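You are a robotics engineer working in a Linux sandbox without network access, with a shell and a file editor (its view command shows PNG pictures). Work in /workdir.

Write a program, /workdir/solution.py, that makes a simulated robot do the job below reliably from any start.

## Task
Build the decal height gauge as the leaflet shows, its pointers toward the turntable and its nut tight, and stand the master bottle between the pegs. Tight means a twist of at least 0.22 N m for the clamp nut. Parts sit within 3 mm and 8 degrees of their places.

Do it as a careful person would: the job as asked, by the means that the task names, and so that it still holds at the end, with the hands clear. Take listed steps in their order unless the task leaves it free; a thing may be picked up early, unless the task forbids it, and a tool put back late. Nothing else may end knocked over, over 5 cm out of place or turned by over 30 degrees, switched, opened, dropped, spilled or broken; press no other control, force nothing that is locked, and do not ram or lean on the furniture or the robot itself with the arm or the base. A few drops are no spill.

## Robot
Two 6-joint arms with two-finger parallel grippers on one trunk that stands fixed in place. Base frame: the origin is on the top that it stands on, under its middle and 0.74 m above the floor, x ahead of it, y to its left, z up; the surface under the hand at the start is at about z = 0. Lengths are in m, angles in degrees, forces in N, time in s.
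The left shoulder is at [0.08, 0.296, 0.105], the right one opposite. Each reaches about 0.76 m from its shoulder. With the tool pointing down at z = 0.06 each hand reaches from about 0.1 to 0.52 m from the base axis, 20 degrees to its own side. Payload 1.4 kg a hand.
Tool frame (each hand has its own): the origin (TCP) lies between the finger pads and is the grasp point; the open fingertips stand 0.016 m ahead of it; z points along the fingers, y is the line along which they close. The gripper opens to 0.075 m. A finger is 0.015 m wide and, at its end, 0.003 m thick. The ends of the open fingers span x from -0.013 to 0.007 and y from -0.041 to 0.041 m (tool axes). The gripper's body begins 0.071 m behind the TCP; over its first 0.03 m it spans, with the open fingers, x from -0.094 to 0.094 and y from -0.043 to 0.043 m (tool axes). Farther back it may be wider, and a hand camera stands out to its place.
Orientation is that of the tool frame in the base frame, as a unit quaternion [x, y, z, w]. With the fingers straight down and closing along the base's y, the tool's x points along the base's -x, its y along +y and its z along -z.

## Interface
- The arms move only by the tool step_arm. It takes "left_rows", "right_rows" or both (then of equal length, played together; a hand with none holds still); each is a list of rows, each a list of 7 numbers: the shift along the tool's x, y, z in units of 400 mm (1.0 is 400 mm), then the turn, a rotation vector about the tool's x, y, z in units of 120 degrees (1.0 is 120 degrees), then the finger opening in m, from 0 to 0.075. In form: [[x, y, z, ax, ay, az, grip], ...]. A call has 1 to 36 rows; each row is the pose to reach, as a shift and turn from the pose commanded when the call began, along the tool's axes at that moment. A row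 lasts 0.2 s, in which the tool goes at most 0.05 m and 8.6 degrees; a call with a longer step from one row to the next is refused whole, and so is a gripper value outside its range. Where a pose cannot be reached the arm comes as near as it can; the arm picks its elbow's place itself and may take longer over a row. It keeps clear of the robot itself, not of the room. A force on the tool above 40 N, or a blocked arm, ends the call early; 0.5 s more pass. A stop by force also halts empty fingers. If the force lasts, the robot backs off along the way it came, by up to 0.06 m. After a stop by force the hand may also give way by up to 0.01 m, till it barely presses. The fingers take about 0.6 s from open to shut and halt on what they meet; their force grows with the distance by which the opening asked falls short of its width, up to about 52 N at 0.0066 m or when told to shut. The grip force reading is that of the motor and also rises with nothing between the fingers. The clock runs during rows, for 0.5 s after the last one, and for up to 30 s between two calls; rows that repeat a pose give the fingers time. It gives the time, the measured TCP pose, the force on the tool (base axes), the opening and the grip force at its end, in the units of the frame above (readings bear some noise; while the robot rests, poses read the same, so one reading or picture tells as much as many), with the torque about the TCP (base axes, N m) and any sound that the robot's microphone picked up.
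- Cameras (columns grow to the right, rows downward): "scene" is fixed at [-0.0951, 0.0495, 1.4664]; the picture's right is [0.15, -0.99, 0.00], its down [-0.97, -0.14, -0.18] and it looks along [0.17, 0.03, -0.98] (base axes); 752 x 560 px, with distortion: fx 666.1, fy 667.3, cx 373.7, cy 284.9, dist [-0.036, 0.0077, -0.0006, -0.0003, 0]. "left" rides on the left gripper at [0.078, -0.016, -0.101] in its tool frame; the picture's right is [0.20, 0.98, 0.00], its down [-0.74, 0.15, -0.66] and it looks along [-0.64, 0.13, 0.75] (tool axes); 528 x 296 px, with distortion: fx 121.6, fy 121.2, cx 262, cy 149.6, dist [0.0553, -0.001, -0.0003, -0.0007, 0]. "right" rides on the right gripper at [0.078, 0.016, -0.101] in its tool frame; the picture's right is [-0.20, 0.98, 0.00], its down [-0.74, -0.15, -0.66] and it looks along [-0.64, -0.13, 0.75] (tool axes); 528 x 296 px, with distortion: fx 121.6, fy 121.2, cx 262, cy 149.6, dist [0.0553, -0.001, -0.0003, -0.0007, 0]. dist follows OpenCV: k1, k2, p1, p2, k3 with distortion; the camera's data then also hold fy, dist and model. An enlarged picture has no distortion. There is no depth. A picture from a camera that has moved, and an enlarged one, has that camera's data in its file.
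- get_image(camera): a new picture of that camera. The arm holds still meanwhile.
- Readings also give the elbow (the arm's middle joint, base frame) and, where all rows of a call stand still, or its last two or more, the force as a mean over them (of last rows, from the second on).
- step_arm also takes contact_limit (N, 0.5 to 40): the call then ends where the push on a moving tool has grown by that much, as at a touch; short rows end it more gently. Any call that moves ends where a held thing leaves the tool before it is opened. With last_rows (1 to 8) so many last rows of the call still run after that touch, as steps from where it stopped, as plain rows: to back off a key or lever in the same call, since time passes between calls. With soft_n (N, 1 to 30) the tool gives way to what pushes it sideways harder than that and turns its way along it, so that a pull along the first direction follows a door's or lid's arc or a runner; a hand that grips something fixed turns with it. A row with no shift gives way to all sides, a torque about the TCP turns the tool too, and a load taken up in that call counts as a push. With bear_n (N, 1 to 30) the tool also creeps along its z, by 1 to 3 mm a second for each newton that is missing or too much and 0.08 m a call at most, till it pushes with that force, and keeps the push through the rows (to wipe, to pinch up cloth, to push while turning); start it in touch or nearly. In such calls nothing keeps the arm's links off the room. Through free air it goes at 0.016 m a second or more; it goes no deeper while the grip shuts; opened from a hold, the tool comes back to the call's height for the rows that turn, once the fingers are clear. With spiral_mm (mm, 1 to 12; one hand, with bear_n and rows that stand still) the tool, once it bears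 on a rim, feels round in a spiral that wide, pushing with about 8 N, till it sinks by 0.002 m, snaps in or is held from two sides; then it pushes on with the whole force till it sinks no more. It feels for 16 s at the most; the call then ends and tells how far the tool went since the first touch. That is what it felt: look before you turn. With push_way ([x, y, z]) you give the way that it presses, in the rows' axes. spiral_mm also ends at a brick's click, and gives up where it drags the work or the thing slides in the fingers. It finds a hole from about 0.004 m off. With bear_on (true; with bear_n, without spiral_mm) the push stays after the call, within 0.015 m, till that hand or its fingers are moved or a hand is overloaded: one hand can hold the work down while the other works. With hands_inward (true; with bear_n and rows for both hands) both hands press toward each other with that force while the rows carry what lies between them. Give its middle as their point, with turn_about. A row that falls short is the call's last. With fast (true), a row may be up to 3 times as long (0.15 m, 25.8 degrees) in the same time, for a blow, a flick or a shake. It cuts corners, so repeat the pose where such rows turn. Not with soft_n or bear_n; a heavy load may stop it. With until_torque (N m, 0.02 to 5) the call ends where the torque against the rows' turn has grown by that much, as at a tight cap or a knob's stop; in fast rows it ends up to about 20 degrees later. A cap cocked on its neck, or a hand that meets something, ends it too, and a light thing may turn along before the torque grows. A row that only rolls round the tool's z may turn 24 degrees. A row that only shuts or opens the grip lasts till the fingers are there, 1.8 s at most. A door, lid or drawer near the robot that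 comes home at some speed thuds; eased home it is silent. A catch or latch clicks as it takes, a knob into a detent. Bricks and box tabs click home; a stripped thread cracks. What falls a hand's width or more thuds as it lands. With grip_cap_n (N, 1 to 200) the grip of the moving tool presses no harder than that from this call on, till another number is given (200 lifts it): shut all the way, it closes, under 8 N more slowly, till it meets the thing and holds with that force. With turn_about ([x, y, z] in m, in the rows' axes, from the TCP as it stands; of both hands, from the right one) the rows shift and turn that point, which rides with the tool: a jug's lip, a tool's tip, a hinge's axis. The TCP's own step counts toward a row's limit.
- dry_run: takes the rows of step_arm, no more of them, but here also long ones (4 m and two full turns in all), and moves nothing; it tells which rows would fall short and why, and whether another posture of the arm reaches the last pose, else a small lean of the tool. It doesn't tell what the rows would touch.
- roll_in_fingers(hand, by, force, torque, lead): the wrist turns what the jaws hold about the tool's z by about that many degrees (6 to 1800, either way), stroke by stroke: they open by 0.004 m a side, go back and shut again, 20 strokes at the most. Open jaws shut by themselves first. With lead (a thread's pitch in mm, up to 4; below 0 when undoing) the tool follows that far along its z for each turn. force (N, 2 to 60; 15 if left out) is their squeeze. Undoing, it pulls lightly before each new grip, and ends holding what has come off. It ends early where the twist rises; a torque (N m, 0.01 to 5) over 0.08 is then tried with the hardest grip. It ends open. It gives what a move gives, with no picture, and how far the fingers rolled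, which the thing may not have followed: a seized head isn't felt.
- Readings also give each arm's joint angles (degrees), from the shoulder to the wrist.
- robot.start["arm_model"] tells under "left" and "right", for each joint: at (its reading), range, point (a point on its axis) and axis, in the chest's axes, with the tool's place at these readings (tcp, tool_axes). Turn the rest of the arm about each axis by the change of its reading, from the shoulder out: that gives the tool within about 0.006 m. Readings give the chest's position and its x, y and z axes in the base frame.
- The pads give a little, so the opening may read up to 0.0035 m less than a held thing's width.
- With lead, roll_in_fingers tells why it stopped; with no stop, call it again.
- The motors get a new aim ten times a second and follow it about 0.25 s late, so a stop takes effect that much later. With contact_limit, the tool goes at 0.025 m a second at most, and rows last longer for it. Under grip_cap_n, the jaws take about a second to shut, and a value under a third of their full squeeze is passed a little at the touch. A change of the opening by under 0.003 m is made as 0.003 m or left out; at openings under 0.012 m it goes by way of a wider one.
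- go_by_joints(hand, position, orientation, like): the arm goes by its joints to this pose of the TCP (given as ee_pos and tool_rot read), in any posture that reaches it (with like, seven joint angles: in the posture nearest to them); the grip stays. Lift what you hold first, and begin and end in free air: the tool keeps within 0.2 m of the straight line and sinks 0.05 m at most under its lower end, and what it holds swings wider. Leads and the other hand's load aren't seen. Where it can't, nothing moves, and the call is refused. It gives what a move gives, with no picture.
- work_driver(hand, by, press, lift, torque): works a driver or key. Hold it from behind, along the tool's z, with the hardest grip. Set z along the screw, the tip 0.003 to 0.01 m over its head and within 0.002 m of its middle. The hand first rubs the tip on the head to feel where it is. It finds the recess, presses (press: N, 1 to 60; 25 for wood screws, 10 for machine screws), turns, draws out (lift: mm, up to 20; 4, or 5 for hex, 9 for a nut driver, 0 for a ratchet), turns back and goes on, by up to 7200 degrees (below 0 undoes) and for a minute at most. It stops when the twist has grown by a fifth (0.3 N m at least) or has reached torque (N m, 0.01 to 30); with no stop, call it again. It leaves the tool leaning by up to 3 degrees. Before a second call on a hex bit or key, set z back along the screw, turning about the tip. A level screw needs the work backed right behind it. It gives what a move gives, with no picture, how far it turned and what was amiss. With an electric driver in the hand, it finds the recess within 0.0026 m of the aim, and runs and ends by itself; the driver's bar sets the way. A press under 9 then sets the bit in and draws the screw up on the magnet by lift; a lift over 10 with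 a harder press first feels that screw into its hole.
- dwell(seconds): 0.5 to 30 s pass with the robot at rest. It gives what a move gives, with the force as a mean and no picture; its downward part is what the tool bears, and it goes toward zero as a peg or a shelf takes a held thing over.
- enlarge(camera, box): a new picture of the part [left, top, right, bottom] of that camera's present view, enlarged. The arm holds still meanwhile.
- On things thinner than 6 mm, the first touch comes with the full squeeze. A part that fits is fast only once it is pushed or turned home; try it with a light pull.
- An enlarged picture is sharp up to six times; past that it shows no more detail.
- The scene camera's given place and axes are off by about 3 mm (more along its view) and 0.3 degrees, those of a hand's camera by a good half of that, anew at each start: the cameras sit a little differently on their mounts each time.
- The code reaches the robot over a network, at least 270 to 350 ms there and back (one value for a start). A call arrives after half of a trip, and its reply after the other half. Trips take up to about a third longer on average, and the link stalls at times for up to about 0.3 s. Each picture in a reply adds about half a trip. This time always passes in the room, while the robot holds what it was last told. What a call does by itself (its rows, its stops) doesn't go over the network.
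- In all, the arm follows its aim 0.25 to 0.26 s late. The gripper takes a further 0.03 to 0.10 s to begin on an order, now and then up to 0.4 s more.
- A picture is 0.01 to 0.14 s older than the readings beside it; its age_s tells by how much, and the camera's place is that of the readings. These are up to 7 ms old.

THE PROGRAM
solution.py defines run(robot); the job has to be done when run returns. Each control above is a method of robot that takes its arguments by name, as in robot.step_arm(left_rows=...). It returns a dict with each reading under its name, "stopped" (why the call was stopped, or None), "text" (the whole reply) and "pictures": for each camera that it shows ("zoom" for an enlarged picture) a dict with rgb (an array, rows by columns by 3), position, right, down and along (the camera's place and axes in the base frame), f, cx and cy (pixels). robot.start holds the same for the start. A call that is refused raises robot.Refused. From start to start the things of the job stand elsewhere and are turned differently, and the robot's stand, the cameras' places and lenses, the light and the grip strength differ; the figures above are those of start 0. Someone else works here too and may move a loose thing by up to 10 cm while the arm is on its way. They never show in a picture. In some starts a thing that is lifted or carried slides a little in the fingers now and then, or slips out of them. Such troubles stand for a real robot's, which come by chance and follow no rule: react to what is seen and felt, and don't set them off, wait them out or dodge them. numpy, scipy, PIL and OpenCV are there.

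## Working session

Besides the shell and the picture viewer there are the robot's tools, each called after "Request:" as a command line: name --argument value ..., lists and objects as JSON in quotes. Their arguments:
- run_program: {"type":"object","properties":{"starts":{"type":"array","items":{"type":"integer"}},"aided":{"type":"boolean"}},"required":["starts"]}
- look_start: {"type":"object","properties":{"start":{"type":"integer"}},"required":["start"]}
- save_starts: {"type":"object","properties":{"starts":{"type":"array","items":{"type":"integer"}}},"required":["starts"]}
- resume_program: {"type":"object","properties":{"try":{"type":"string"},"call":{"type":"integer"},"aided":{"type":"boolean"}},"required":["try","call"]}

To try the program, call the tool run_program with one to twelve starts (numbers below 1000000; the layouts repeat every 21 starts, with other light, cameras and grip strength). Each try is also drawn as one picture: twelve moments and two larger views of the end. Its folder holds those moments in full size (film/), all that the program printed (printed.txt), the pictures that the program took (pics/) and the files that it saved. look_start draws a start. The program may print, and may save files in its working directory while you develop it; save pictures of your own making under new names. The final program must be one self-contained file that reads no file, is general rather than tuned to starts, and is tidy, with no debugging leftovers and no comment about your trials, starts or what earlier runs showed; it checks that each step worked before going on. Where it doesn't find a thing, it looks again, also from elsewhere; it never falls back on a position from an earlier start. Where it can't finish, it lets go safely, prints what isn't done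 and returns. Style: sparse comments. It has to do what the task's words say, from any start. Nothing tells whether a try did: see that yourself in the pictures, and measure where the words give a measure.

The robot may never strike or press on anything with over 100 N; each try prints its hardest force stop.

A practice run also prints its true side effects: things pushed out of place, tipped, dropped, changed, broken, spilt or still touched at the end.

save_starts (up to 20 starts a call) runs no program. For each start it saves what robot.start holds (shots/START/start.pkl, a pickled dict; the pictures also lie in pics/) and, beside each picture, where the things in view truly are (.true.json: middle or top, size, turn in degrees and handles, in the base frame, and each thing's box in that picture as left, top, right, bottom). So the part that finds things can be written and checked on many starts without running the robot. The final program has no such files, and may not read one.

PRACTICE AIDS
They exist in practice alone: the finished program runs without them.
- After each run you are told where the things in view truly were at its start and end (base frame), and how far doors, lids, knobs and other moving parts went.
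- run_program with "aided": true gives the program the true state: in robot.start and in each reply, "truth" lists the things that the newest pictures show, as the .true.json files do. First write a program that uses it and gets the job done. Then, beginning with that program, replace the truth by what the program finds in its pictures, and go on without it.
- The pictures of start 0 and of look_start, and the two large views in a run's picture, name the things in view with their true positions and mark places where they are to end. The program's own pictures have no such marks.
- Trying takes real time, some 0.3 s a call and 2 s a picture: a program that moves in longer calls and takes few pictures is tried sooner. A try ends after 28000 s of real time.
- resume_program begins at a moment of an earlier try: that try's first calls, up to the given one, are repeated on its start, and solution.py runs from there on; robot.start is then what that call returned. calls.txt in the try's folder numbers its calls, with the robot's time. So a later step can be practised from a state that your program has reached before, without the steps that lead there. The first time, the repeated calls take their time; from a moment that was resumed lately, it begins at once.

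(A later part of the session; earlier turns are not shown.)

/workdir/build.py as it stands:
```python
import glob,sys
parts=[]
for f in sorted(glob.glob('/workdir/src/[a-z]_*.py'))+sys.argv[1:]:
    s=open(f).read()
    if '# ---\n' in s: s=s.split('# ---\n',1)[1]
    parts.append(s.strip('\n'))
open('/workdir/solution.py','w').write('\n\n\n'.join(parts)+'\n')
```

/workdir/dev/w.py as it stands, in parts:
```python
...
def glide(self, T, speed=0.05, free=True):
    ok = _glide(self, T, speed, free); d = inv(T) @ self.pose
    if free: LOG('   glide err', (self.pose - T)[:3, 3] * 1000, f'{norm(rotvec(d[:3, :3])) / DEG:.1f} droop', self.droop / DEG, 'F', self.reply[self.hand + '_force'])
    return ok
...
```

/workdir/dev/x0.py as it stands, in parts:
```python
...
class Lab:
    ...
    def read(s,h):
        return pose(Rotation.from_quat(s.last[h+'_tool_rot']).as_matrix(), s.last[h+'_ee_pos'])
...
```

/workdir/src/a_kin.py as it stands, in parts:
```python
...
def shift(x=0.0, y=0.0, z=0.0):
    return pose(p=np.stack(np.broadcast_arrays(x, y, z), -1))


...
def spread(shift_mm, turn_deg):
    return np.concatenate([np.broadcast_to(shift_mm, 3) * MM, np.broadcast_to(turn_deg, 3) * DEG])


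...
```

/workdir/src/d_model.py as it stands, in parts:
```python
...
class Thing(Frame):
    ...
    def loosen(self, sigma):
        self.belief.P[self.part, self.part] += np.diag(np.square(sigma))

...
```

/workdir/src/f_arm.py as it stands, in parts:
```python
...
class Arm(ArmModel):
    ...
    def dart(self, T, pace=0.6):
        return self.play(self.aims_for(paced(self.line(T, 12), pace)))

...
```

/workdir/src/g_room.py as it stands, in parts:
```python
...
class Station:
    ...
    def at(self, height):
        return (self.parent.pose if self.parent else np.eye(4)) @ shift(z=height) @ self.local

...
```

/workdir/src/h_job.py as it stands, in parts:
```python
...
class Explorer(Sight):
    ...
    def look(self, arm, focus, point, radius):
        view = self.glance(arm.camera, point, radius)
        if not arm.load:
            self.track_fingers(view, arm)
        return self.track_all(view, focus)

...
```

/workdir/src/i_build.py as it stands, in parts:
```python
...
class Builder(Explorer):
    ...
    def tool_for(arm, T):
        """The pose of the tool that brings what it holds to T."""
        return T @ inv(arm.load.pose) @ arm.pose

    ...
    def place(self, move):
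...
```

```bash
cd /workdir; cat src/i_* dev/w.py
```

```text
from h_job import *
# ---
STUD_TOP, SQUARE_TOP = 0.206, 0.179  # Above the column's foot.
HOVER = 0.004


class Builder(Explorer):
    """Takes the parts to their seats."""

    def __init__(self, robot):
        super().__init__(robot)
        plate, cross, column, spindle = self.plate, self.things['cross'], self.things['column'], shift(SPINDLE * MM)
        self.seats = {'bush': Station(spindle @ shift(z=0.012), plate, 0.022),
                      'bearing': Station(spindle @ shift(z=0.012), plate, 0.022),
                      'cross': Station(spindle @ shift(z=0.023) @ spin(45 * DEG), plate, 0.011),
                      'column': Station(shift(SOCKET * MM, 0, 0.013), plate, 0.019),
                      'bottle': Station(shift(z=0.014), cross, 0.016)}
        for name, turn in zip(PEGS, QUARTERS):
            self.seats[name] = Station(turn @ shift(PEG_CIRCLE * MM, 0, 0.003), cross, 0.011)
        z = 0.024
        for name in STACK + ['washer', 'nut']:
            self.seats[name] = Station(shift(z=z), column, STUD_TOP - z, True)
            z += KINDS[name].height

    @staticmethod
    def holds(arm, thing):
        return -4.5 * MM < arm.gap - thing.kind.width < 2.5 * MM

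    @staticmethod
    def tool_for(arm, T):
        """The pose of the tool that brings what it holds to T."""
        return T @ inv(arm.load.pose) @ arm.pose

    def take_hold(self, arm, thing, tool):
        """Closed jaws centre a part and square it up; they leave how far in it sits and its pitch as they were."""
        planned, felt = inv(tool), inv(arm.fingers.pose) @ thing.pose
        at = apply(tool, PAD)
        off = (apply(felt, at) - PAD) * [1, 0, 1]
        pitch = rotvec(felt[:3, :3] @ tool[:3, :3])[1]
        held = shift(*PAD + off) @ spin(pitch, 1) @ shift(*-PAD) @ planned
        thing.attach(arm.fingers, held, spread((0.8, 0.2, 0.8), (0.4, 1.0, 0.4)), PAD)
        thing.play, arm.load = spread((4, 0.3, 4), (1, 6, 1)), thing

    def pick(self, thing, move):
        arm, stance, width = move.arm, move.pick, thing.kind.width

        def grasp(height=0.0):
            return shift(z=height) @ thing.pose @ stance.tool @ inv(arm.fingers.local)

        self.travel(arm, arm.solve(grasp(stance.rise)), width + 2 * SPARE)
        was, spot = thing.pose, apply(grasp(), PAD)
        seen = [self.look(arm, [thing], spot, radius)[0] for radius in (0.1, 0.02 + min(thing.kind.shape.radius, 0.04))]
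        thing.misses = int(not any(seen))
        if self.catch_up() or norm(apply(thing.pose @ inv(was), spot) - spot) > 0.012:
            return False
        arm.glide(grasp(stance.rise - 0.005))
        for attempt in range(3):
            if not arm.glide(grasp(), 0.035, free=False):
                raise Trouble(f'the hand met something beside the {thing.name}')
            self.look(arm, [thing], apply(grasp(), PAD), 0.012 + min(thing.kind.shape.radius, 0.04))
            miss = inv(grasp() @ shift(*PAD)) @ arm.pose @ shift(*PAD)
            if norm(miss[:3, 3]) < 1.2 * MM and norm(rotvec(miss[:3, :3])) < 2 * DEG:
                break
        before = arm.pose
        arm.set_grip(0.0)
        if not self.holds(arm, thing):
            arm.set_grip(width + 2 * SPARE)
            raise Trouble(f'the fingers did not close on the {thing.name}')
        self.take_hold(arm, thing, stance.tool)
        if not arm.glide(shift(z=stance.rise) @ before, 0.04) or not self.holds(arm, thing):
            raise Trouble(f'the {thing.name} did not come up')
        return True

    def line_up(self, arm, station, turn):
        """Brings the held part right over the mouth of its station."""
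        thing, height = arm.load, station.depth + HOVER
        focus = [thing] + [station.parent] * (station.parent not in (None, self.plate))
        for attempt in range(6):
            foot = station.at(height)[:3, 3]
            size = min(thing.kind.shape.radius, 0.045) + 0.014 + 0.15 * (thing.kind.height > 0.1)
            middle = foot + [0, 0, 0.3 * thing.kind.height * (thing.kind.height > 0.1)]
            self.look(arm, focus, middle, 0.11 if attempt == 0 else size)
            if thing.kind.height > 0.1 and station.parent:
                self.look(arm, focus, foot, 0.04 + thing.kind.shape.high[0])
            miss = inv(station.at(height) @ turn) @ thing.pose
            off, askew = norm(miss[:3, 3] * [1, 1, 0.3]), norm(rotvec(miss[:3, :3]))
            if attempt and off < (1.3 + 2 * (station.parent is None)) * MM and askew < 1.5 * DEG:
                return
            if not arm.glide(self.tool_for(arm, station.at(height) @ turn), 0.035) or not self.holds(arm, thing):
                raise Trouble(f'the {thing.name} could not be lined up')

    def sink(self, arm, station, turn, height):
        """Lowers the held part to a height over its seat, working it about if it catches; tells whether it got there."""
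        thing = arm.load
        for radius in (0, 1.5 * MM, 3 * MM):
            if radius:
                circle = [station.at(height) @ turn @ twist([radius * math.cos(a), radius * math.sin(a), 0, 0, 0, 25 * radius * math.sin(2 * a)])
                          for a in np.arange(16) * math.pi / 8]
                arm.slide(arm.solve(self.tool_for(arm, np.array(circle))), calm=0)
            done = arm.glide(self.tool_for(arm, station.at(height) @ turn), 0.03, free=False)
            if not self.holds(arm, thing):
                raise Trouble(f'the {thing.name} left the fingers')
            if not done or station.height_of(thing.pose) < max(height + 2.5 * MM, 1.8 * MM):
                return done
        return False

    def insert(self, move, turn):
        arm, station = move.arm, move.station
        end = move.place.short or -1.5 * MM
        mouths = [station.depth, station.depth - STUD_TOP + SQUARE_TOP][:1 + station.threaded]
        for attempt in range(3):
            self.line_up(arm, station, turn)
            if all(self.sink(arm, station, turn, height) for height in [h - 0.006 for h in mouths if h - 0.008 > end] + [end]):
                return
            arm.glide(shift(z=station.depth + HOVER - station.height_of(arm.load.pose)) @ arm.pose, 0.03, free=False)
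        raise Trouble(f'the {arm.load.name} does not go home')

    def release(self, move, turn):
        arm, station, thing = move.arm, move.station, move.arm.load
        T = thing.pose
        arm.set_grip(thing.kind.width + 2 * SPARE)
        arm.load = None
        if station.parent:
            thing.attach(station.parent, station.local @ turn, spread((0.5, 0.5, 2), (0.7, 0.7, 3 * bool(thing.kind.folds))))
            thing.play = spread((1, 1, 6), (3, 3, 5 * bool(thing.kind.folds)))
        else:
            self.settle(thing, shift(*(T - station.local @ turn)[:2, 3]) @ station.local @ turn, 2)

    def place(self, move):
        arm, station, thing = move.arm, move.station, move.arm.load
        turn = move.place.tool @ inv(move.pick.tool)
        self.travel(arm, arm.solve(self.tool_for(arm, station.at(move.place.rise) @ turn)))
        self.insert(move, turn)
        self.release(move, turn)
        size = min(thing.kind.shape.radius, 0.05) + 0.02
        seen = self.look(arm, [thing], station.at(0.01)[:3, 3], size)
        arm.dart(shift(z=move.place.rise - move.place.short) @ arm.pose, 0.4)
        if station.parent:
            seen += self.look(arm, [thing], station.at(0.01)[:3, 3], size)
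            if not any(seen) or station.height_of(thing.pose) > 2 * MM:
                raise Trouble(f'the {thing.name} is not on its seat')
            thing.attach(station.parent, shift(z=-station.height_of(thing.pose)) @ thing.local,
                         spread((0.3, 0.3, 0.15), (0.2, 0.2, 1.5 * bool(thing.kind.folds))))
            thing.placed, thing.play = True, spread(0.3, (0.5, 0.5, 4 * bool(thing.kind.folds)))

    def fit_part(self, thing):
        shunned = []
        for attempt in range(5):
            if not thing.known:
                self.survey([thing])
            if not thing.known:
                raise Trouble(f'the {thing.name} is nowhere to be seen')
            self.track_all(self.glance(self.scene, thing.middle, 0.2))
            self.catch_up()
            if not thing.known:
                continue
            source = Station(thing.pose, None, 0.012 * (thing.pose[2, 3] > MM))
            move = plan_move(self, thing, source, self.seats[thing.name], shunned)
            ends = source.at(move.pick.rise) @ move.pick.tool, move.station.at(move.place.rise) @ move.place.tool
            self.park(move.arm.other, np.linspace(*move.arm.solve(np.array(ends)), 4))
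            droop = move.arm.droop.copy()
            if self.pick(thing, move):
                self.place(move)
                move.arm.droop = droop
            if thing.placed:
                return
        raise Trouble(f'the {thing.name} could not be fitted')

    def build(self):
        if not self.plate.known:
            self.get_ready()
            self.survey([self.things[name] for name in ORDER + ['leaflet']])
        for name in ORDER:
            if not self.things[name].placed:
                self.fit_part(self.things[name])
import os, pickle, glob, time, traceback, types
STOP = 'nut'
KN = {'bronze bush': 'bush', 'thrust bearing': 'bearing', 'turntable cross': 'cross', 'centring peg': 'peg', 'square column': 'column',
      'thick washer': 'washer', 'clamp nut': 'nut', 'master bottle': 'bottle'}
np.set_printoptions(precision=1, suppress=True, linewidth=200)


class Spy:
    k = 0

    def __init__(self, robot):
        self.r, self.start, self.Refused, self.n, self.t, self.truth = robot, robot.start, robot.Refused, 0, robot.start['time_s'], None

    def __getattr__(self, name):
        def call(**kw):
            self.n += 1
            r = getattr(self.r, name)(**kw)
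            self.t = r.get('time_s', self.t)
            if r.get('pictures'): self.truth = r.get('truth'); self.k += 1
            odd = [l for l in r['text'].split('\n') if 'sound' in l.lower() or 'reach' in l or 'heard' in l]
            if r.get('stopped') or odd: LOG('  !!', name, r.get('stopped'), odd)
            return r
        return call


def LOG(*a):
    with open('log.txt', 'a') as f: print(f'{SPY.n:4d} {SPY.t:6.1f}', *a, file=f)


def overlay(W, view):
    im = np.ascontiguousarray(view.rgb[..., ::-1]); eye = inv(view.camera.pose)
    for t in W.known():
        f = view.cache.get(t.name)
        if f is None: continue
        o = Outline(view, t.kind.shape, eye @ t.pose, W.screens(view, t))
        for p in view.pixels(apply(eye @ t.pose, o.P))[::2]:
            cv2.circle(im, tuple(np.round(p * 16).astype(int).tolist()), 6, (0, 255, 255) if f.score >= SEEN else (0, 0, 255), -1, cv2.LINE_AA, 4)
    return im


class Dev(Builder):
    def frames(self):
        out = {'scene': self.scene, **self.things}
        for a in self.arms: out.update({a.hand + 'root': a.root, a.hand + 'cam': a.camera, a.hand + 'fing': a.fingers, a.hand: a})
        return out

    def save(self, tag):
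        F = self.frames(); names = {id(v): k for k, v in F.items()}; st = {}
        for k, f in F.items():
            d = {n: v for n, v in vars(f).items() if n not in ('belief', 'robot', 'other', 'kind', 'cached', 'camera', 'fingers', 'root', 'reply')}
            for n in ('parent', 'load'):
                if d.get(n) is not None: d[n] = names[id(d[n])]
            st[k] = d
        start = {k: v for k, v in self.first.items() if k != 'pictures'}
        start['pictures'] = {k: {**p, 'rgb': p['rgb'].shape} for k, p in self.first['pictures'].items()}
        pickle.dump(dict(st=st, x=self.belief.x, P=self.belief.P.astype(np.float64), start=start, n=SPY.n), open(f'ck_{SPY.n:04d}_{tag.replace(" ", "_")}.pkl', 'wb'))

    def restore(self, ck):
        F = self.frames(); self.belief.x, self.belief.P = ck['x'], ck['P']
        for k, d in ck['st'].items():
            for n, v in d.items():
                if n in ('low', 'high', 'ball_links', 'ball_places', 'radii'): continue
                setattr(F[k], n, F[v] if n in ('parent', 'load') and v is not None else v)

    def true_pose(self, thing):
        best = None
        for t in SPY.truth or ():
            if KN.get(t['name'], t['name']) == thing.name.rstrip(' 1234'):
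                yaw = t['yaw'] * DEG; p = np.array([*t['centre'][:2], t['foot_top_z'][0]])
                if 'pointer' in thing.name: yaw += np.pi; p[:2] -= 0.0245 * np.array([np.cos(yaw), np.sin(yaw)])
                if thing.name == 'cross': yaw += np.pi / 4
                if best is None or norm(p - thing.pose[:3, 3]) < norm(best[0] - thing.pose[:3, 3]): best = p, yaw, t['tilt']
        return best

    def track_all(self, view, focus=()):
        t0 = time.process_time(); out = super().track_all(view, focus); txt = []
        for t in self.known():
            f = view.cache.get(t.name)
            if f is not None and (t in focus or t is self.plate or (f.score < SEEN and f.share > 0.5)):
                tp = self.true_pose(t); e = ''
                if tp is not None and t in focus: e = f' e={(t.pose[:3, 3] - tp[0]) * 1000}' + (f'y{wrap(yaw_of(t.pose) - tp[1], 2 * np.pi / t.kind.folds) / DEG:.1f}' if t.kind.folds else '') + f't{tp[2]:.0f}'
                txt.append(f'{t.name} {f.score:.2f}/{f.share:.1f}{e}')
        fs = [view.cache[s].score for s in FINGERS.values() if view.cache.get(s)]
        LOG(f'    see {view.camera.name} z{view.f / view.camera.focal[0]:.1f}', '; '.join(txt), f'fing {np.round(fs, 2).tolist()}' if fs else '', f'{time.process_time() - t0:.1f}s')
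        with open('views.pkl', 'ab') as f: pickle.dump(dict(n=SPY.n, k=SPY.k, cam=view.camera.name, f=view.f, centre=view.centre, eye=view.camera.pose, poses={t.name: t.pose for t in self.known()}, truth=SPY.truth, arms=[(a.fingers.pose, a.gap) for a in self.arms]), f)
        os.makedirs('ov', exist_ok=True); cv2.imwrite(f'ov/{SPY.n:04d}.jpg', overlay(self, view), [1, 88])
        return out

    def find(self, view, thing, *a):
        ok = super().find(view, thing, *a)
        if ok: LOG('    found', thing.name, thing.pose[:3, 3] * 1000, f'up {thing.pose[2, 2]:.1f}')
        return ok

    def fit_part(self, thing):
        self.save(thing.name); LOG('==', thing.name)
        if thing.name == STOP: raise Trouble('dev stop')
        return super().fit_part(thing)

    def pick(self, thing, move):
        LOG(f' pick {move.arm.hand} grip {move.key[0]} tilt {move.key[1] / DEG:.0f} cost {move.cost:.1f} short {move.place.short * 1000:.0f}', 'relay' * (move.station.parent is None))
        return super().pick(thing, move)

    def take_hold(self, arm, thing, tool):
        super().take_hold(arm, thing, tool); d = thing.local @ tool
        LOG(f'  held gap {arm.gap * 1000:.1f} off', (apply(d, PAD) - PAD) * 1000, rotvec(d[:3, :3]) / DEG)

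    def sink(self, arm, station, turn, height):
        m = inv(station.at(0) @ turn) @ arm.load.pose; ok = super().sink(arm, station, turn, height); n = inv(station.at(0) @ turn) @ arm.load.pose
        LOG(f'  sink to {height * 1000:.1f}: from', m[:3, 3] * 1000, rotvec(m[:3, :3]) / DEG, 'got', n[:3, 3] * 1000, rotvec(n[:3, :3]) / DEG, ok, 'F', arm.reply[arm.hand + '_force'])
        return ok

    def travel(self, arm, angles, grip=None):
        t0 = time.process_time()
        super().travel(arm, angles, grip); LOG(f'  travel {arm.hand}', arm.q / DEG, f'{time.process_time() - t0:.1f}s')


_glide = Arm.glide
def glide(self, T, speed=0.05, free=True):
    ok = _glide(self, T, speed, free); d = inv(T) @ self.pose
    if free: LOG('   glide err', (self.pose - T)[:3, 3] * 1000, f'{norm(rotvec(d[:3, :3])) / DEG:.1f} droop', self.droop / DEG, 'F', self.reply[self.hand + '_force'])
    return ok
Arm.glide = glide


def run(robot):
    global SPY
    SPY = Spy(robot); ck = None
    if os.path.exists('/workdir/resume.txt') and robot.start['time_s'] > 0:
        ck = pickle.load(open(glob.glob('/workdir/runs/' + open('/workdir/resume.txt').read().strip())[0], 'rb'))
        for p in ck['start']['pictures'].values(): p['rgb'] = np.zeros(p['rgb'], np.uint8)
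        SPY.start, SPY.n = ck['start'], ck['n']
    W = Dev(SPY); W.first = SPY.start
    if ck: W.restore(ck)
    try:
        W.build()
    except Exception as e:
        LOG(traceback.format_exc()); print(repr(e))
    W.save('end')
```

View /workdir/start0/pics/000_scene.png

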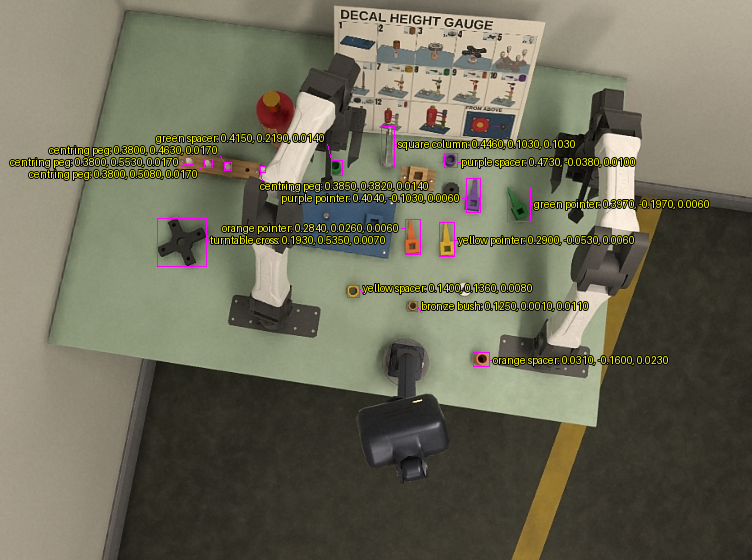

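```bash
cd /workdir; ls runs runs/016_start13 | head -60; cat dev/lg.sh; dev/lg.sh 016_start13 85 140 220
```

```text
runs:
002_start0
004_start0
005_start11
005_start9
006_start0
006_start21
007_start0
008_start11
009_start0
009_start1
009_start10
009_start2
009_start3
009_start4
009_start5
009_start6
009_start7
009_start8
009_start9
010_start11
010_start12
010_start13
010_start14
010_start16
010_start18
010_start19
010_start20
010_start36
010_start38
011_start0
011_start1
011_start2
011_start3
011_start4
011_start5
011_start6
012_start0
012_start105
012_start21
012_start42
012_start63
012_start84
013_start13
014_start13
015_start13
015_start34
016_start13

runs/016_start13:
calls.txt
ck_0022_bush.pkl
ck_0044_bearing.pkl
ck_0067_cross.pkl
ck_0088_peg_1.pkl
ck_0111_peg_2.pkl
ck_0138_end.pkl
film
film.png
log.txt
#!/bin/bash
# lg.sh run from to
awk -v a=${2:-0} -v b=${3:-99999} '$1+0>=a && $1+0<=b' runs/$1*/log.txt | sed -E 's/ +/ /g; s/ [0-9.]+s$//; s/ fing \[.*\]//; s/ droop \[[^]]*\]//; s/\[ /[/g; s/ \]/]/g; s/^ ?([0-9]+) [0-9.]+ /\1 /' | cut -c1-${4:-170}
86 see left z2.4 plate 0.85/0.3; cross 0.66/0.9 e=[-4. 2.7 -1.1]y0.1t0
88 see left z2.7 plate 0.85/0.3; cross 0.71/0.9 e=[-3.9 2.7 -1.2]y0.0t0
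88 == peg 1
89 see scene z2.9
89 pick left grip 0 tilt 20 cost 0.1 short 0 
90 travel left [45.5 29.9 -8. 48.7 -2.5 -4.5]
91 see left z1.8 peg 1 0.83/0.8 e=[-4. 3. 0.]t0
92 see left z5.3 peg 1 0.85/0.9 e=[-4.1 2.7 0.1]t0
93 glide err [0. -1.3 -3.2] 0.6 F [1.5, 1.5, 0.3]
95 see left z6.0 peg 1 0.73/0.8 e=[-4. 2.8 0.1]t0
97 see left z6.0 peg 1 0.75/0.8 e=[-3.9 2.8 0.1]t0
98 held gap 12.6 off [-0.4 0. 0.9] [0. 0.1 -0.]
99 glide err [-1.1 0.4 -0.8] 0.2 F [0.3, -0.4, -0.4]
100 travel left [2.4 -12.2 32.8 47.9 -3.2 -3.]
101 see left z1.7 plate 0.88/0.3; cross 0.75/0.9 e=[-4.1 2.5 -0.4]y-0.0t0; peg 1 0.65/0.8 e=[-4.6 2.5 0.7]t1
102 glide err [-1.2 0.7 -0.9] 0.2 F [-0.2, 0.8, -0.6]
103 see left z6.0 plate 0.84/0.1; cross 0.50/0.2 e=[-4.3 2.4 -0.5]y-0.3t0; peg 1 0.76/0.8 e=[-4.3 3. -0.7]t1
104 glide err [0.4 0.2 0.1] 0.1 F [-0.2, 0.6, -1.0]
105 see left z6.0 plate 0.84/0.1; cross 0.56/0.2 e=[-4.2 2.4 -0.6]y-0.3t0; peg 1 0.75/0.8 e=[-4.5 2.7 -0.1]t1
106 sink to 5.0: from [-0. 0.2 15.4] [0.2 -0.1 -0.] got [0.5 -0.5 6.2] [0.1 -0.1 -0.3] True F [-1.0, -0.6, -0.7]
107 sink to -1.5: from [0.5 -0.5 6.2] [0.1 -0.1 -0.3] got [1.5 0.5 0.9] [0.2 -0.3 -0.2] True F [0.9, -0.3, 1.3]
109 see left z5.0 plate 0.84/0.1; peg 1 0.89/0.8 e=[-5.3 2.7 0.1]t0
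111 see left z5.4 plate 0.82/0.1; peg 1 0.65/0.9 e=[-5.2 2.6 0.1]t0
111 == peg 2
112 see scene z2.9 plate 0.78/0.7
112 pick left grip 0 tilt 10 cost 0.0 short 0 
113 travel left [22.2 8.1 20.8 48.6 -3.6 1.1]
114 see left z1.9 plate 0.92/0.0; peg 2 0.77/1.0 e=[-4.5 2.6 0.1]t0
115 see left z5.4 peg 2 0.71/1.0 e=[-4.4 2.7 0.1]t0
116 glide err [-1.5 0.2 -1.8] 0.4 F [-0.4, -0.6, 0.3]
118 see left z6.0 peg 2 0.78/1.0 e=[-4.4 2.7 0.1]t0
120 see left z6.0 peg 2 0.75/1.0 e=[-4.4 2.7 0.2]t0
122 see left z6.0 peg 2 0.74/1.0 e=[-4.4 2.6 0.2]t0
123 held gap 12.6 off [-1.6 -0. -0.9] [0. -0.3 -0.]
124 glide err [-0.9 -0.7 -0.4] 0.3 F [-0.3, 0.1, -0.4]
125 travel left [2.7 -15.9 35.1 58.1 -2.8 -2.5]
126 see left z1.7 plate 0.76/0.9; cross 0.69/0.9 e=[-4.1 2.4 -0.6]y1.3t0; peg 2 0.67/0.7 e=[-4.7 2.8 0.1]t2
127 glide err [0.7 -0.8 0.4] 0.4 F [0.5, -0.7, 0.3]
128 see left z6.0 plate 0.72/0.1; cross 0.55/0.5 e=[-4.1 2.4 -0.7]y-0.2t0; peg 2 0.65/0.7 e=[-5.3 3. 0.4]t0
129 glide err [-0.6 -0.3 -0.7] 0.2 F [0.3, 1.2, 0.5]
130 see left z6.0 plate 0.75/0.1; cross 0.53/0.5 e=[-4.1 2.4 -0.7]y-0.3t0; peg 2 0.61/0.7 e=[-4.8 2.5 0.9]t0
131 sink to 5.0: from [-0.5 -0.7 14.7] [0.2 0.2 -0.1] got [-0.6 1.4 6.8] [0.4 -0. 0.3] True F [0.2, 0.0, 1.7]
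134 sink to -1.5: from [-0.6 1.4 6.8] [0.4 -0. 0.3] got [0.3 1.6 -0.1] [0.5 -0.3 0.2] True F [0.0, 0.0, 1.6]
136 see left z5.0 plate 0.68/0.1; cross 0.24/0.6; peg 2 0.88/0.9 e=[-6. 2.2 1.3]t1
138 see left z5.6 plate 0.70/0.1; cross 0.20/0.6; peg 2 0.89/0.9 e=[-5.9 3. 2.3]t0
138 Traceback (most recent call last):
```

```bash
cd /workdir; python - <<'E'
import re
p='src/i_build.py'; s=open(p).read()
s=s.replace("""            done = arm.glide(self.tool_for(arm, station.at(height) @ turn), 0.03, free=False)
            if not self.holds""","""            done = arm.glide(self.tool_for(arm, station.at(height) @ turn), 0.03, free=False)
            self.jostle(station)
            if not self.holds""")
s=s.replace("""    def take_hold(self""","""    def jostle(self, station):
        \"\"\"The cross turns at a touch, and the column has play in its socket.\"\"\"
        if station.parent is self.things['cross']:
            station.parent.loosen(spread(0.1, (0, 0, 3)))
        if station.threaded:
            station.parent.loosen(spread(0, (0.3, 0.3, 0.7)))

    def take_hold(self""")
s=s.replace("""        seen = self.look(arm, [thing], station.at(0.01)[:3, 3], size)
        arm.dart(shift(z=move.place.rise - move.place.short) @ arm.pose, 0.4)
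        if station.parent:
            seen += self.look(arm, [thing], station.at(0.01)[:3, 3], size)
""","""        seen = self.look(arm, [thing], station.at(0.01)[:3, 3], size)
        arm.dart(shift(z=move.place.rise - move.place.short) @ arm.pose, 0.4)
        if station.parent:
            self.jostle(station)
            seen += self.look(arm, [thing], station.at(0.01)[:3, 3], size)
""")
open(p,'w').write(s)
E
python build.py dev/w.py; echo '016_start13/ck_0111*' > resume.txt; sed -n 108,114p runs/016_start13/calls.txt | cut -c1-150
```

```text
108 190.5 s step_arm
109 190.8 s enlarge
110 193.0 s step_arm
111 193.3 s enlarge
112 193.9 s enlarge
113 200.2 s step_arm
114 200.5 s enlarge
```

Request:
resume_program --try "016_start13" --call 111 --aided true

```text
start 13: the program ran to its end; ended at 690 s after 251 calls; force stops 1, the hardest at 40 N; side effects: none; picture: runs/017_start13/film.png
truly, at the start (base frame, m): bronze bush middle [0.209, 0.357, 0.011], turned -165.0 degrees; thrust bearing middle [0.248, 0.425, 0.006], turned -18.0 degrees; turntable cross middle [0.181, 0.619, 0.007], turned 122.0 degrees; centring peg middle [0.38, 0.603, 0.017], turned -90.0 degrees; centring peg middle [0.38, 0.558, 0.017], turned -90.0 degrees; centring peg middle [0.38, 0.513, 0.017], turned -90.0 degrees; centring peg middle [0.352, 0.404, 0.014], turned -121.0 degrees; square column middle [0.176, 0.098, 0.103], turned -170.0 degrees; yellow spacer middle [0.322, -0.174, 0.008], turned 46.0 degrees; yellow pointer middle [0.285, -0.016, 0.006], turned -170.0 degrees; green spacer middle [0.49, 0.102, 0.014], turned -57.0 degrees; green pointer middle [0.267, -0.121, 0.006], turned -172.0 degrees; orange spacer middle [0.425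, -0.143, 0.023], turned 39.0 degrees; orange pointer middle [0.323, 0.062, 0.006], turned -121.0 degrees; purple spacer middle [0.475, 0.054, 0.01], turned -85.0 degrees; purple pointer middle [0.325, -0.069, 0.006], turned -180.0 degrees
truly, at the end (base frame, m): bronze bush middle [0.295, 0.27, 0.023], turned 150.0 degrees; thrust bearing middle [0.295, 0.27, 0.018], turned -47.0 degrees; turntable cross middle [0.296, 0.27, 0.03], turned 90.0 degrees; centring peg middle [0.327, 0.3, 0.039], turned -134.0 degrees; centring peg middle [0.266, 0.239, 0.039], turned -151.0 degrees; centring peg middle [0.327, 0.24, 0.039], turned -135.0 degrees; centring peg middle [0.266, 0.3, 0.039], turned -138.0 degrees; square column middle [0.295, 0.162, 0.116], turned -92.0 degrees; yellow pointer middle [0.296, 0.187, 0.059], turned -92.0 degrees; green spacer middle [0.295, 0.161, 0.079], turned -57.0 degrees; green pointer middle [0.296, 0.186, 0.099], turned -92.0 degrees; orange spacer middle [0.294, 0.162, 0.128], turned 68.0 degrees; orange pointer middle [0.323, 0.062, 0.006], turned -121.0 degrees; purple spacer middle [0.475, 0.054, 0.01], turned -85.0 degrees; purple pointer middle [0.325, -0.069, 0.006], turned -180.0 degrees; thick washer middle [0.414, 0.178, 0.005], turned 66.0 degrees
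Trouble('the hand met something beside the orange pointer')
```

```bash
cd /workdir; dev/lg.sh 017_start13 111 400 200 | grep -v 'glide err' | cut -c1-190 | sed -n '18,400p'
```

```text
136 see left z5.1 plate 0.64/0.1; cross 0.29/0.6; peg 2 0.87/0.9 e=[-5.2 2. 1.2]t3
138 see left z5.6 plate 0.69/0.1; peg 2 0.89/0.9 e=[-5.3 2.8 1.3]t0
138 == peg 3
139 see scene z2.9 plate 0.72/0.0
139 pick left grip 0 tilt 10 cost 0.1 short 0 
140 travel left [41.1 30.4 -12.1 60.5 -2.8 -7.3]
141 see left z2.0 peg 3 0.87/0.9 e=[-3.7 2.6 0.1]t0
142 see left z5.7 peg 3 0.86/0.9 e=[-3.7 2.6 0.2]t0
145 see left z6.0 peg 3 0.82/0.9 e=[-3.7 2.5 0.2]t0
147 see left z6.0 peg 3 0.82/0.9 e=[-3.7 2.4 0.3]t0
149 see left z6.0 peg 3 0.81/0.9 e=[-3.8 2.4 0.3]t0
150 held gap 12.6 off [-2. -0. -0.9] [-0. -0.3 0.]
152 travel left [-13.9 -13.6 33.9 59.6 -3.6 -2.8]
153 see left z1.8 plate 0.81/0.9; cross 0.71/0.8 e=[-4.4 3.1 -0.5]y0.4t0; peg 3 0.50/0.7 e=[-5.1 2.5 0.1]t1
155 see left z6.0 plate 0.78/0.1; cross 0.51/0.5 e=[-4.4 3. -0.5]y0.5t0; peg 3 0.67/0.7 e=[-4.6 1.9 -0.1]t0
157 see left z6.0 plate 0.84/0.1; cross 0.51/0.5 e=[-4.4 3. -0.6]y0.6t0; peg 3 0.64/0.7 e=[-4.6 2.3 0.1]t0
158 sink to 5.0: from [0. -0.1 15.6] [-0.1 -0.1 -0.2] got [0.5 0.1 5.2] [-0. -0.2 0.1] True F [-1.0, 0.1, -0.3]
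159 sink to -1.5: from [0.5 0.1 5.2] [-0. -0.2 0.1] got [0.9 -0.3 0.2] [0.1 -0.1 0.] True F [0.4, 0.3, 0.1]
161 see left z5.1 plate 0.78/0.1; peg 3 0.85/0.9 e=[-5. 2. -0.1]t0
163 see left z5.6 plate 0.78/0.1; peg 3 0.89/0.9 e=[-5.1 2.1 0.2]t0
163 == peg 4
164 see scene z2.9
164 pick left grip 0 tilt 10 cost 0.1 short 0 
165 travel left [35.5 24.1 -4.1 57.9 -3.5 0.7]
166 see left z2.0 peg 4 0.87/0.9 e=[-3.6 2.3 0.1]t0
167 see left z5.6 peg 4 0.85/0.9 e=[-3.6 2.3 0.2]t0
170 see left z6.0 peg 4 0.85/0.9 e=[-3.6 2.3 0.2]t0
172 see left z6.0 peg 4 0.86/0.9 e=[-3.6 2.3 0.2]t0
173 held gap 12.6 off [-0.6 -0. 0.1] [-0. -0.1 0.]
175 travel left [-10.6 -0.6 22.2 57.6 -4.4 0.]
176 see left z1.8 plate 0.89/0.6; cross 0.73/0.8 e=[-3.9 1.9 -0.3]y-0.2t0; peg 4 0.64/0.7 e=[-4.8 2.5 0.5]t0
178 see left z6.0 plate 0.95/0.1; cross 0.66/0.2 e=[-3.8 1.9 -0.4]y-0.2t0; peg 4 0.63/0.7 e=[-4.3 1.6 0.1]t0
180 see left z6.0 plate 0.95/0.1; cross 0.66/0.2 e=[-3.8 2. -0.3]y-0.2t0; peg 4 0.64/0.7 e=[-4.5 2.3 0.5]t0
181 sink to 5.0: from [0.1 -0.1 15.8] [-0.1 -0. 0.] got [0.1 -0.3 4.9] [-0. 0.1 -0.2] True F [0.0, -0.2, -0.8]
182 sink to -1.5: from [0.1 -0.3 4.9] [-0. 0.1 -0.2] got [0.4 -0.3 0.] [0. -0. -0.1] True F [0.2, 0.1, 1.1]
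184 see left z5.1 plate 0.91/0.1; peg 4 0.88/0.9 e=[-4.3 1.8 -0.5]t0
186 see left z5.6 plate 0.93/0.1; peg 4 0.85/0.9 e=[-4.5 1.8 -0.3]t0
186 == column
187 see scene z2.6 plate 0.74/0.6
187 pick left grip 1 tilt 35 cost 1.0 short 0 
188 travel left [-51. -24.9 10.5 72.1 -19.1 19.9]
189 see left z1.8 plate 0.90/0.1; column 0.90/0.9 e=[-3.4 1.7 0.2]y-0.9t0
190 see left z3.0 plate 0.92/0.0; column 0.87/0.6 e=[-3.4 1.8 0.3]y0.0t0
193 see left z3.2 column 0.71/0.4 e=[-3.3 1.7 0.3]y0.1t0
195 see left z3.2 column 0.78/0.4 e=[-3.2 1.7 0.3]y0.2t0
197 see left z3.2 column 0.76/0.4 e=[-3.1 1.6 0.3]y0.2t0
198 held gap 11.8 off [1.3 -0. 0.8] [-0. 0.2 0.]
200 travel left [-37.6 -15.6 2. 72.8 15.5 -35.6]
201 see left z1.6 plate 0.92/0.4; column 0.74/0.9 e=[-5.2 1.5 0.5]y-0.0t1
202 see left z3.1 plate 0.88/0.4; column 0.65/0.5 e=[-5.3 1.5 0.6]y0.1t1
204 see left z1.3 plate 0.85/0.4; column 0.74/0.9 e=[-6.3 2.4 0.4]y0.1t1
205 see left z3.1 plate 0.83/0.3; column 0.69/0.5 e=[-6.5 2.4 0.4]y0.1t1
207 see left z1.3 plate 0.87/0.4; column 0.76/0.9 e=[-4.1 1.4 0.3]y-0.4t0
208 see left z3.0 plate 0.86/0.3; column 0.74/0.6 e=[-4.1 1.3 0.2]y-0.3t0
210 see left z1.3 plate 0.84/0.4; column 0.76/0.9 e=[-3.7 2.1 0.2]y-0.2t0
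211 see left z2.9 plate 0.83/0.3; column 0.74/0.6 e=[-3.8 1.8 0.1]y-0.3t0
213 see left z1.3 plate 0.85/0.4; column 0.75/0.9 e=[-3.8 2.3 0.3]y-0.0t0
214 see left z2.9 plate 0.84/0.3; column 0.72/0.6 e=[-3.7 2.3 0.4]y0.0t0
215 sink to 13.0: from [1. 0.4 22.5] [0.1 -0.1 0.2] got [0.3 0.1 13.8] [-0.1 0.2 0.] True F [-0.1, 0.0, -2.5]
216 sink to -1.5: from [0.3 0.1 13.8] [-0.1 0.2 0.] got [-0.5 -0.9 1.3] [-0.3 0.3 0.3] True F [-0.2, -0.7, -0.7]
218 see left z2.3 plate 0.84/0.3; column 0.76/0.7 e=[-3.4 2.3 0.8]y1.8t0
220 see left z1.9 plate 0.92/0.2; column 0.66/0.6 e=[-3.3 2.4 0.7]y3.4t0
220 == yellow spacer
221 see scene z2.8
221 pick left grip 0 tilt 35 cost 3.9 short 98 
222 travel left [-60.3 35.9 -12.3 30. -2. -6.3]
223 see left z1.8 yellow spacer 0.73/1.0 e=[-3.7 0.9 0.5]t0
224 see left z5.1 yellow spacer 0.91/1.0 e=[-3.6 0.9 0.3]t0
227 see left z6.0 yellow spacer 0.88/1.0 e=[-3.6 0.8 0.3]t0
229 see left z6.0 yellow spacer 0.89/1.0 e=[-3.6 0.8 0.3]t0
231 see left z6.0 yellow spacer 0.87/1.0 e=[-3.6 0.8 0.3]t0
232 held gap 24.4 off [-0.6 -0. -1.] [0. -0.1 -0.]
234 travel left [-29.7 -17.6 1.3 70.3 -2.9 -4.6]
235 see left z1.6 plate 0.96/0.1; column 0.67/0.5 e=[-3.6 2.5 -0.1]y2.4t0; yellow spacer 0.76/0.9 e=[-3.5 2.3 0.6]t0
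237 see left z5.8 column 0.83/0.1 e=[-3.5 2.5 -0.]y1.9t0; yellow spacer 0.94/0.9 e=[-3.5 2.1 0.4]t2
239 see left z5.8 column 0.85/0.1 e=[-3.5 2.4 -0.1]y1.8t0; yellow spacer 0.94/0.9 e=[-3.2 2.4 0.2]t0
240 sink to 176.0: from [0.1 0.1 185.3] [-0. -0.2 0.3] got [-1.2 -0.2 176.7] [0. 0.1 -0.1] True F [-0.1, -0.8, 0.2]
241 sink to 149.0: from [-1.2 -0.2 176.7] [0. 0.1 -0.1] got [0.1 0.1 149.7] [-0. -0.1 -0.1] True F [0.0, -1.5, -0.1]
242 sink to 97.7: from [0.1 0.1 149.7] [-0. -0.1 -0.1] got [-0.5 -0.6 100.] [-0.3 -0. 0.] True F [-0.6, 0.2, 0.1]
243 !! step_arm None ['heard: thud']
244 see left z4.8 plate 0.87/0.1; yellow spacer 0.81/0.8 e=[-3.9 2.5 0.6]t0
246 see left z4.5 plate 0.85/0.1; yellow spacer 0.76/0.4 e=[-3.9 2.5 0.6]t0
246 == yellow pointer
247 see scene z2.8 plate 0.81/0.5
247 pick left grip 3 tilt 35 cost 4.3 short 70 
248 travel left [-51.3 0.8 35.5 19.8 -17.7 17.5]
249 see left z1.8 yellow pointer 0.86/1.0 e=[-3.3 0.9 -0.3]y0.5t0
250 see left z2.9 yellow pointer 0.91/1.0 e=[-3.3 0.8 -0.3]y0.5t0
253 see left z3.3 yellow pointer 0.82/0.9 e=[-1.1 -1.1 1.4]y0.6t0; purple pointer 0.33/0.6; nut 0.16/0.8
255 see left z3.2 yellow pointer 0.74/0.9 e=[-3.1 1. 1.]y1.9t0
257 see left z3.2 yellow pointer 0.76/0.9 e=[-3.2 1. 1.]y1.9t0
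258 held gap 28.9 off [-1.7 -0. -0.6] [0. -0.1 -0.]
260 travel left [-40.4 -16.3 -0.3 77.3 17. -36.7]
261 see left z1.8 plate 0.93/0.2; column 0.80/0.5 e=[-3.8 2.1 -0.]y0.1t0; yellow pointer 0.65/0.8 e=[-4. 2.9 1.2]y2.1t1
263 see left z3.4 column 0.68/0.2 e=[-3.8 2.1 -0.]y0.2t0; yellow pointer 0.86/0.8 e=[-2.6 1.9 0.]y1.5t1
265 see left z3.3 column 0.70/0.2 e=[-3.9 2.1 -0.]y0.2t0; yellow pointer 0.87/0.7 e=[-3.7 1.9 0.2]y1.0t0
266 sink to 160.0: from [-0.8 0. 168.2] [0.3 -0.1 -0.2] got [0.9 0.1 159.6] [-0. -0.1 0.1] True F [0.3, 1.3, -1.6]
267 sink to 133.0: from [0.9 0.1 159.6] [-0. -0.1 0.1] got [0.2 0. 132.8] [-0. 0. 0.2] True F [-0.3, 0.7, -2.0]
268 sink to 70.5: from [0.2 0. 132.8] [-0. 0. 0.2] got [0.2 -1. 72.3] [-0.3 0.1 0.2] True F [-0.7, 1.6, -0.5]
270 see left z3.1 plate 0.81/0.2; yellow pointer 0.86/0.8 e=[-4.1 1.7 0.1]y0.3t0
272 see left z2.9 plate 0.87/0.3; yellow pointer 0.92/0.9 e=[-4.2 1.7 0.2]y0.4t0
272 == green spacer
273 see scene z3.0 plate 0.91/0.2
274 see scene z3.8 plate 0.93/0.2
274 found nut [405.3 -36.5 -0.] up 1.0
274 pick left grip 0 tilt 35 cost 2.7 short 65 
275 travel left [-23. 20.6 7.6 25. -6.4 0.7]
276 see left z1.8 green spacer 0.79/1.0 e=[-3.3 1.6 0.2]t0
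277 see left z4.4 green spacer 0.83/1.0 e=[-3.2 1.6 0.2]t0
280 see left z5.4 green spacer 0.85/1.0 e=[-3.2 1.6 0.2]t0
282 see left z5.4 green spacer 0.88/1.0 e=[-3.2 1.6 0.2]t0
284 see left z5.4 green spacer 0.86/1.0 e=[-3.2 1.6 0.2]t0
285 held gap 24.8 off [-1.2 -0. -1.2] [0. -0.2 0.]
287 travel left [-28. -16.7 -0.7 71.5 -5. -2.3]
288 see left z1.6 plate 0.96/0.1; column 0.64/0.5 e=[-3.9 2.2 0.]y1.0t0; green spacer 0.76/0.9 e=[-4.2 2.1 1.1]t0
290 see left z5.2 column 0.81/0.2 e=[-3.9 2.1 -0.]y0.7t0; green spacer 0.79/0.9 e=[-3.7 2. -0.1]t1
292 see left z5.2 column 0.78/0.1 e=[-3.9 2.2 -0.]y0.6t0; green spacer 0.81/0.8 e=[-3.2 1.6 -0.4]t0
293 sink to 148.0: from [-0.8 -0.7 157.6] [-0.2 -0.1 -0.] got [0. -0.1 148.5] [-0. 0.2 -0.2] True F [0.0, -0.2, -1.0]
294 sink to 121.0: from [0. -0.1 148.5] [-0. 0.2 -0.2] got [0.1 0.2 120.5] [0. 0.1 0.] True F [0.1, -0.6, -0.7]
295 sink to 64.8: from [0.1 0.2 120.5] [0. 0.1 0.] got [0.5 -0.3 64.3] [0.1 0.1 -0.1] True F [1.4, 0.1, -1.0]
297 see left z4.4 plate 0.82/0.0; green spacer 0.83/0.8 e=[-3.8 2.2 -0.1]t0
299 see left z4.0 plate 0.95/0.1; green spacer 0.79/0.7 e=[-3.9 2.2 -0.]t0
299 == green pointer
300 see scene z2.8 plate 0.86/0.3
300 pick left grip 3 tilt 35 cost 3.0 short 31 
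301 travel left [-62.7 16.9 15.7 21.2 -13.6 10.5]
302 see left z1.7 green pointer 0.79/1.0 e=[-4.7 1.7 -0.3]y-0.5t0
303 see left z2.8 green pointer 0.90/1.0 e=[-4.7 1.7 -0.3]y-0.5t0
306 see left z3.2 green pointer 0.77/0.9 e=[-4.7 1.3 -0.3]y0.5t0
308 see left z3.2 green pointer 0.83/0.9 e=[-4.6 1.6 -0.1]y0.2t0
310 see left z3.2 green pointer 0.84/0.9 e=[-4.6 1.3 -0.1]y0.1t0
311 held gap 28.9 off [2.3 -0. 0.3] [0. 0.6 0.]
313 travel left [-39.7 -16.1 -1.2 77.1 16.8 -36.7]
314 see left z1.8 plate 0.96/0.2; column 0.81/0.5 e=[-4.1 2. 0.]y0.4t0; green pointer 0.84/0.8 e=[-3.9 2.6 1.8]y1.6t1
316 see left z3.3 column 0.71/0.3 e=[-4.1 2.1 0.]y0.6t0; green pointer 0.90/0.8 e=[-3.6 2.1 1.8]y1.4t1
318 see left z3.3 column 0.66/0.3 e=[-4.1 2.1 0.]y0.6t0; green pointer 0.90/0.8 e=[-3.5 1.5 0.7]y0.5t1
319 sink to 120.0: from [-0.3 0.6 130.6] [-0.2 0.3 -0.1] got [0.3 0.6 119.6] [0. 0.1 -0.] True F [0.7, -0.5, 1.1]
320 sink to 93.0: from [0.3 0.6 119.6] [0. 0.1 -0.] got [-0.9 0.4 91.1] [0.3 -0. -0.1] True F [0.6, 0.4, -0.6]
321 sink to 30.5: from [-0.9 0.4 91.1] [0.3 -0. -0.1] got [0.1 -0.1 29.6] [0. 0. 0.1] True F [-0.3, 0.8, -1.1]
323 see left z3.0 plate 0.81/0.1; green pointer 0.82/0.9 e=[-4.3 2.3 -0.2]y-0.3t0
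325 see left z2.9 plate 0.85/0.2; green pointer 0.88/0.8 e=[-4.5 2.5 -0.2]y-0.2t0
325 == orange spacer
326 see scene z2.8
326 pick left grip 0 tilt 47 cost 0.9 short 0 
327 travel left [-50.6 32.6 -7.5 17.2 2.3 -10.]
328 see left z1.8 orange spacer 0.01/1.0 e=[69. 7.3 0.5]t0
329 see left z3.7 orange spacer 0.03/1.0 e=[69. 7.3 0.5]t0
330 see scene z3.6
330 found orange spacer [347.6 -148. 0.] up 1.0
331 see scene z2.8
331 pick left grip 0 tilt 47 cost 0.9 short 0 
332 travel left [-55.5 26. 4. 12. -5.3 -2.5]
333 see left z1.7 orange spacer 0.82/1.0 e=[-4.4 1. 0.1]t0
334 see left z3.6 orange spacer 0.86/1.0 e=[-4.3 1.1 0.1]t0
337 see left z4.4 orange spacer 0.91/1.0 e=[-4.2 1.2 0.1]t0
339 see left z4.4 orange spacer 0.90/1.0 e=[-4.1 1.3 0.1]t0
341 see left z4.3 orange spacer 0.91/1.0 e=[-3.9 1.4 0.1]t0
342 held gap 24.4 off [0.7 -0. -0.] [0. 0.1 -0.]
344 travel left [-28. -27.2 8.4 57.9 -5.6 -1.8]
345 see left z1.4 column 0.65/0.3 e=[-4.2 2.4 0.]y1.1t0; orange spacer 0.92/0.8 e=[-2.5 1.6 1.1]t2
347 see left z4.1 column 0.77/0.1 e=[-4.2 2.4 0.]y1.1t0; orange spacer 0.93/0.4 e=[-3.2 1.8 -0.3]t0
349 see left z4.1 column 0.77/0.1 e=[-4.2 2.4 0.]y1.0t0; orange spacer 0.96/0.4 e=[-3.1 2.1 0.1]t1
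350 sink to 108.0: from [-0.4 -0.3 117.1] [-0. 0.2 -0.1] got [0.5 0.2 108.1] [0. 0.1 0.] True F [0.1, -0.2, -1.9]
351 sink to 81.0: from [0.5 0.2 108.1] [0. 0.1 0.] got [0.5 -0.9 83.2] [-0.1 -0.1 -0.1] True F [0.6, 0.1, 1.7]
352 sink to -1.5: from [0.5 -0.9 83.2] [-0.1 -0.1 -0.1] got [0.9 -1.3 1.2] [-0.2 -0.1 0.] True F [0.8, -0.4, 0.9]
354 see left z3.5 orange spacer 0.89/1.0 e=[-2.7 2.2 0.1]t0
356 see left z2.5 orange spacer 0.81/0.6 e=[-3.2 2.3 0.1]t0
356 == orange pointer
357 see scene z2.9 plate 0.79/0.5
357 pick left grip 3 tilt 35 cost 1.9 short 0 
358 travel left [-49.4 -4.3 40.6 18.7 7. -20.1]
359 see left z1.8 plate 0.64/0.1; orange pointer 0.87/1.0 e=[-4.2 1.8 0.2]y0.1t0
360 see left z2.9 plate 0.54/0.1; orange pointer 0.91/1.0 e=[-4.1 1.8 0.1]y0.1t0
362 !! step_arm stopped in row 6 (left hand): the force on the tool passed its limit at 40 N (the readings are from after the stop); the commanded pose is now the measured one []
362 Traceback (most recent call last):
```

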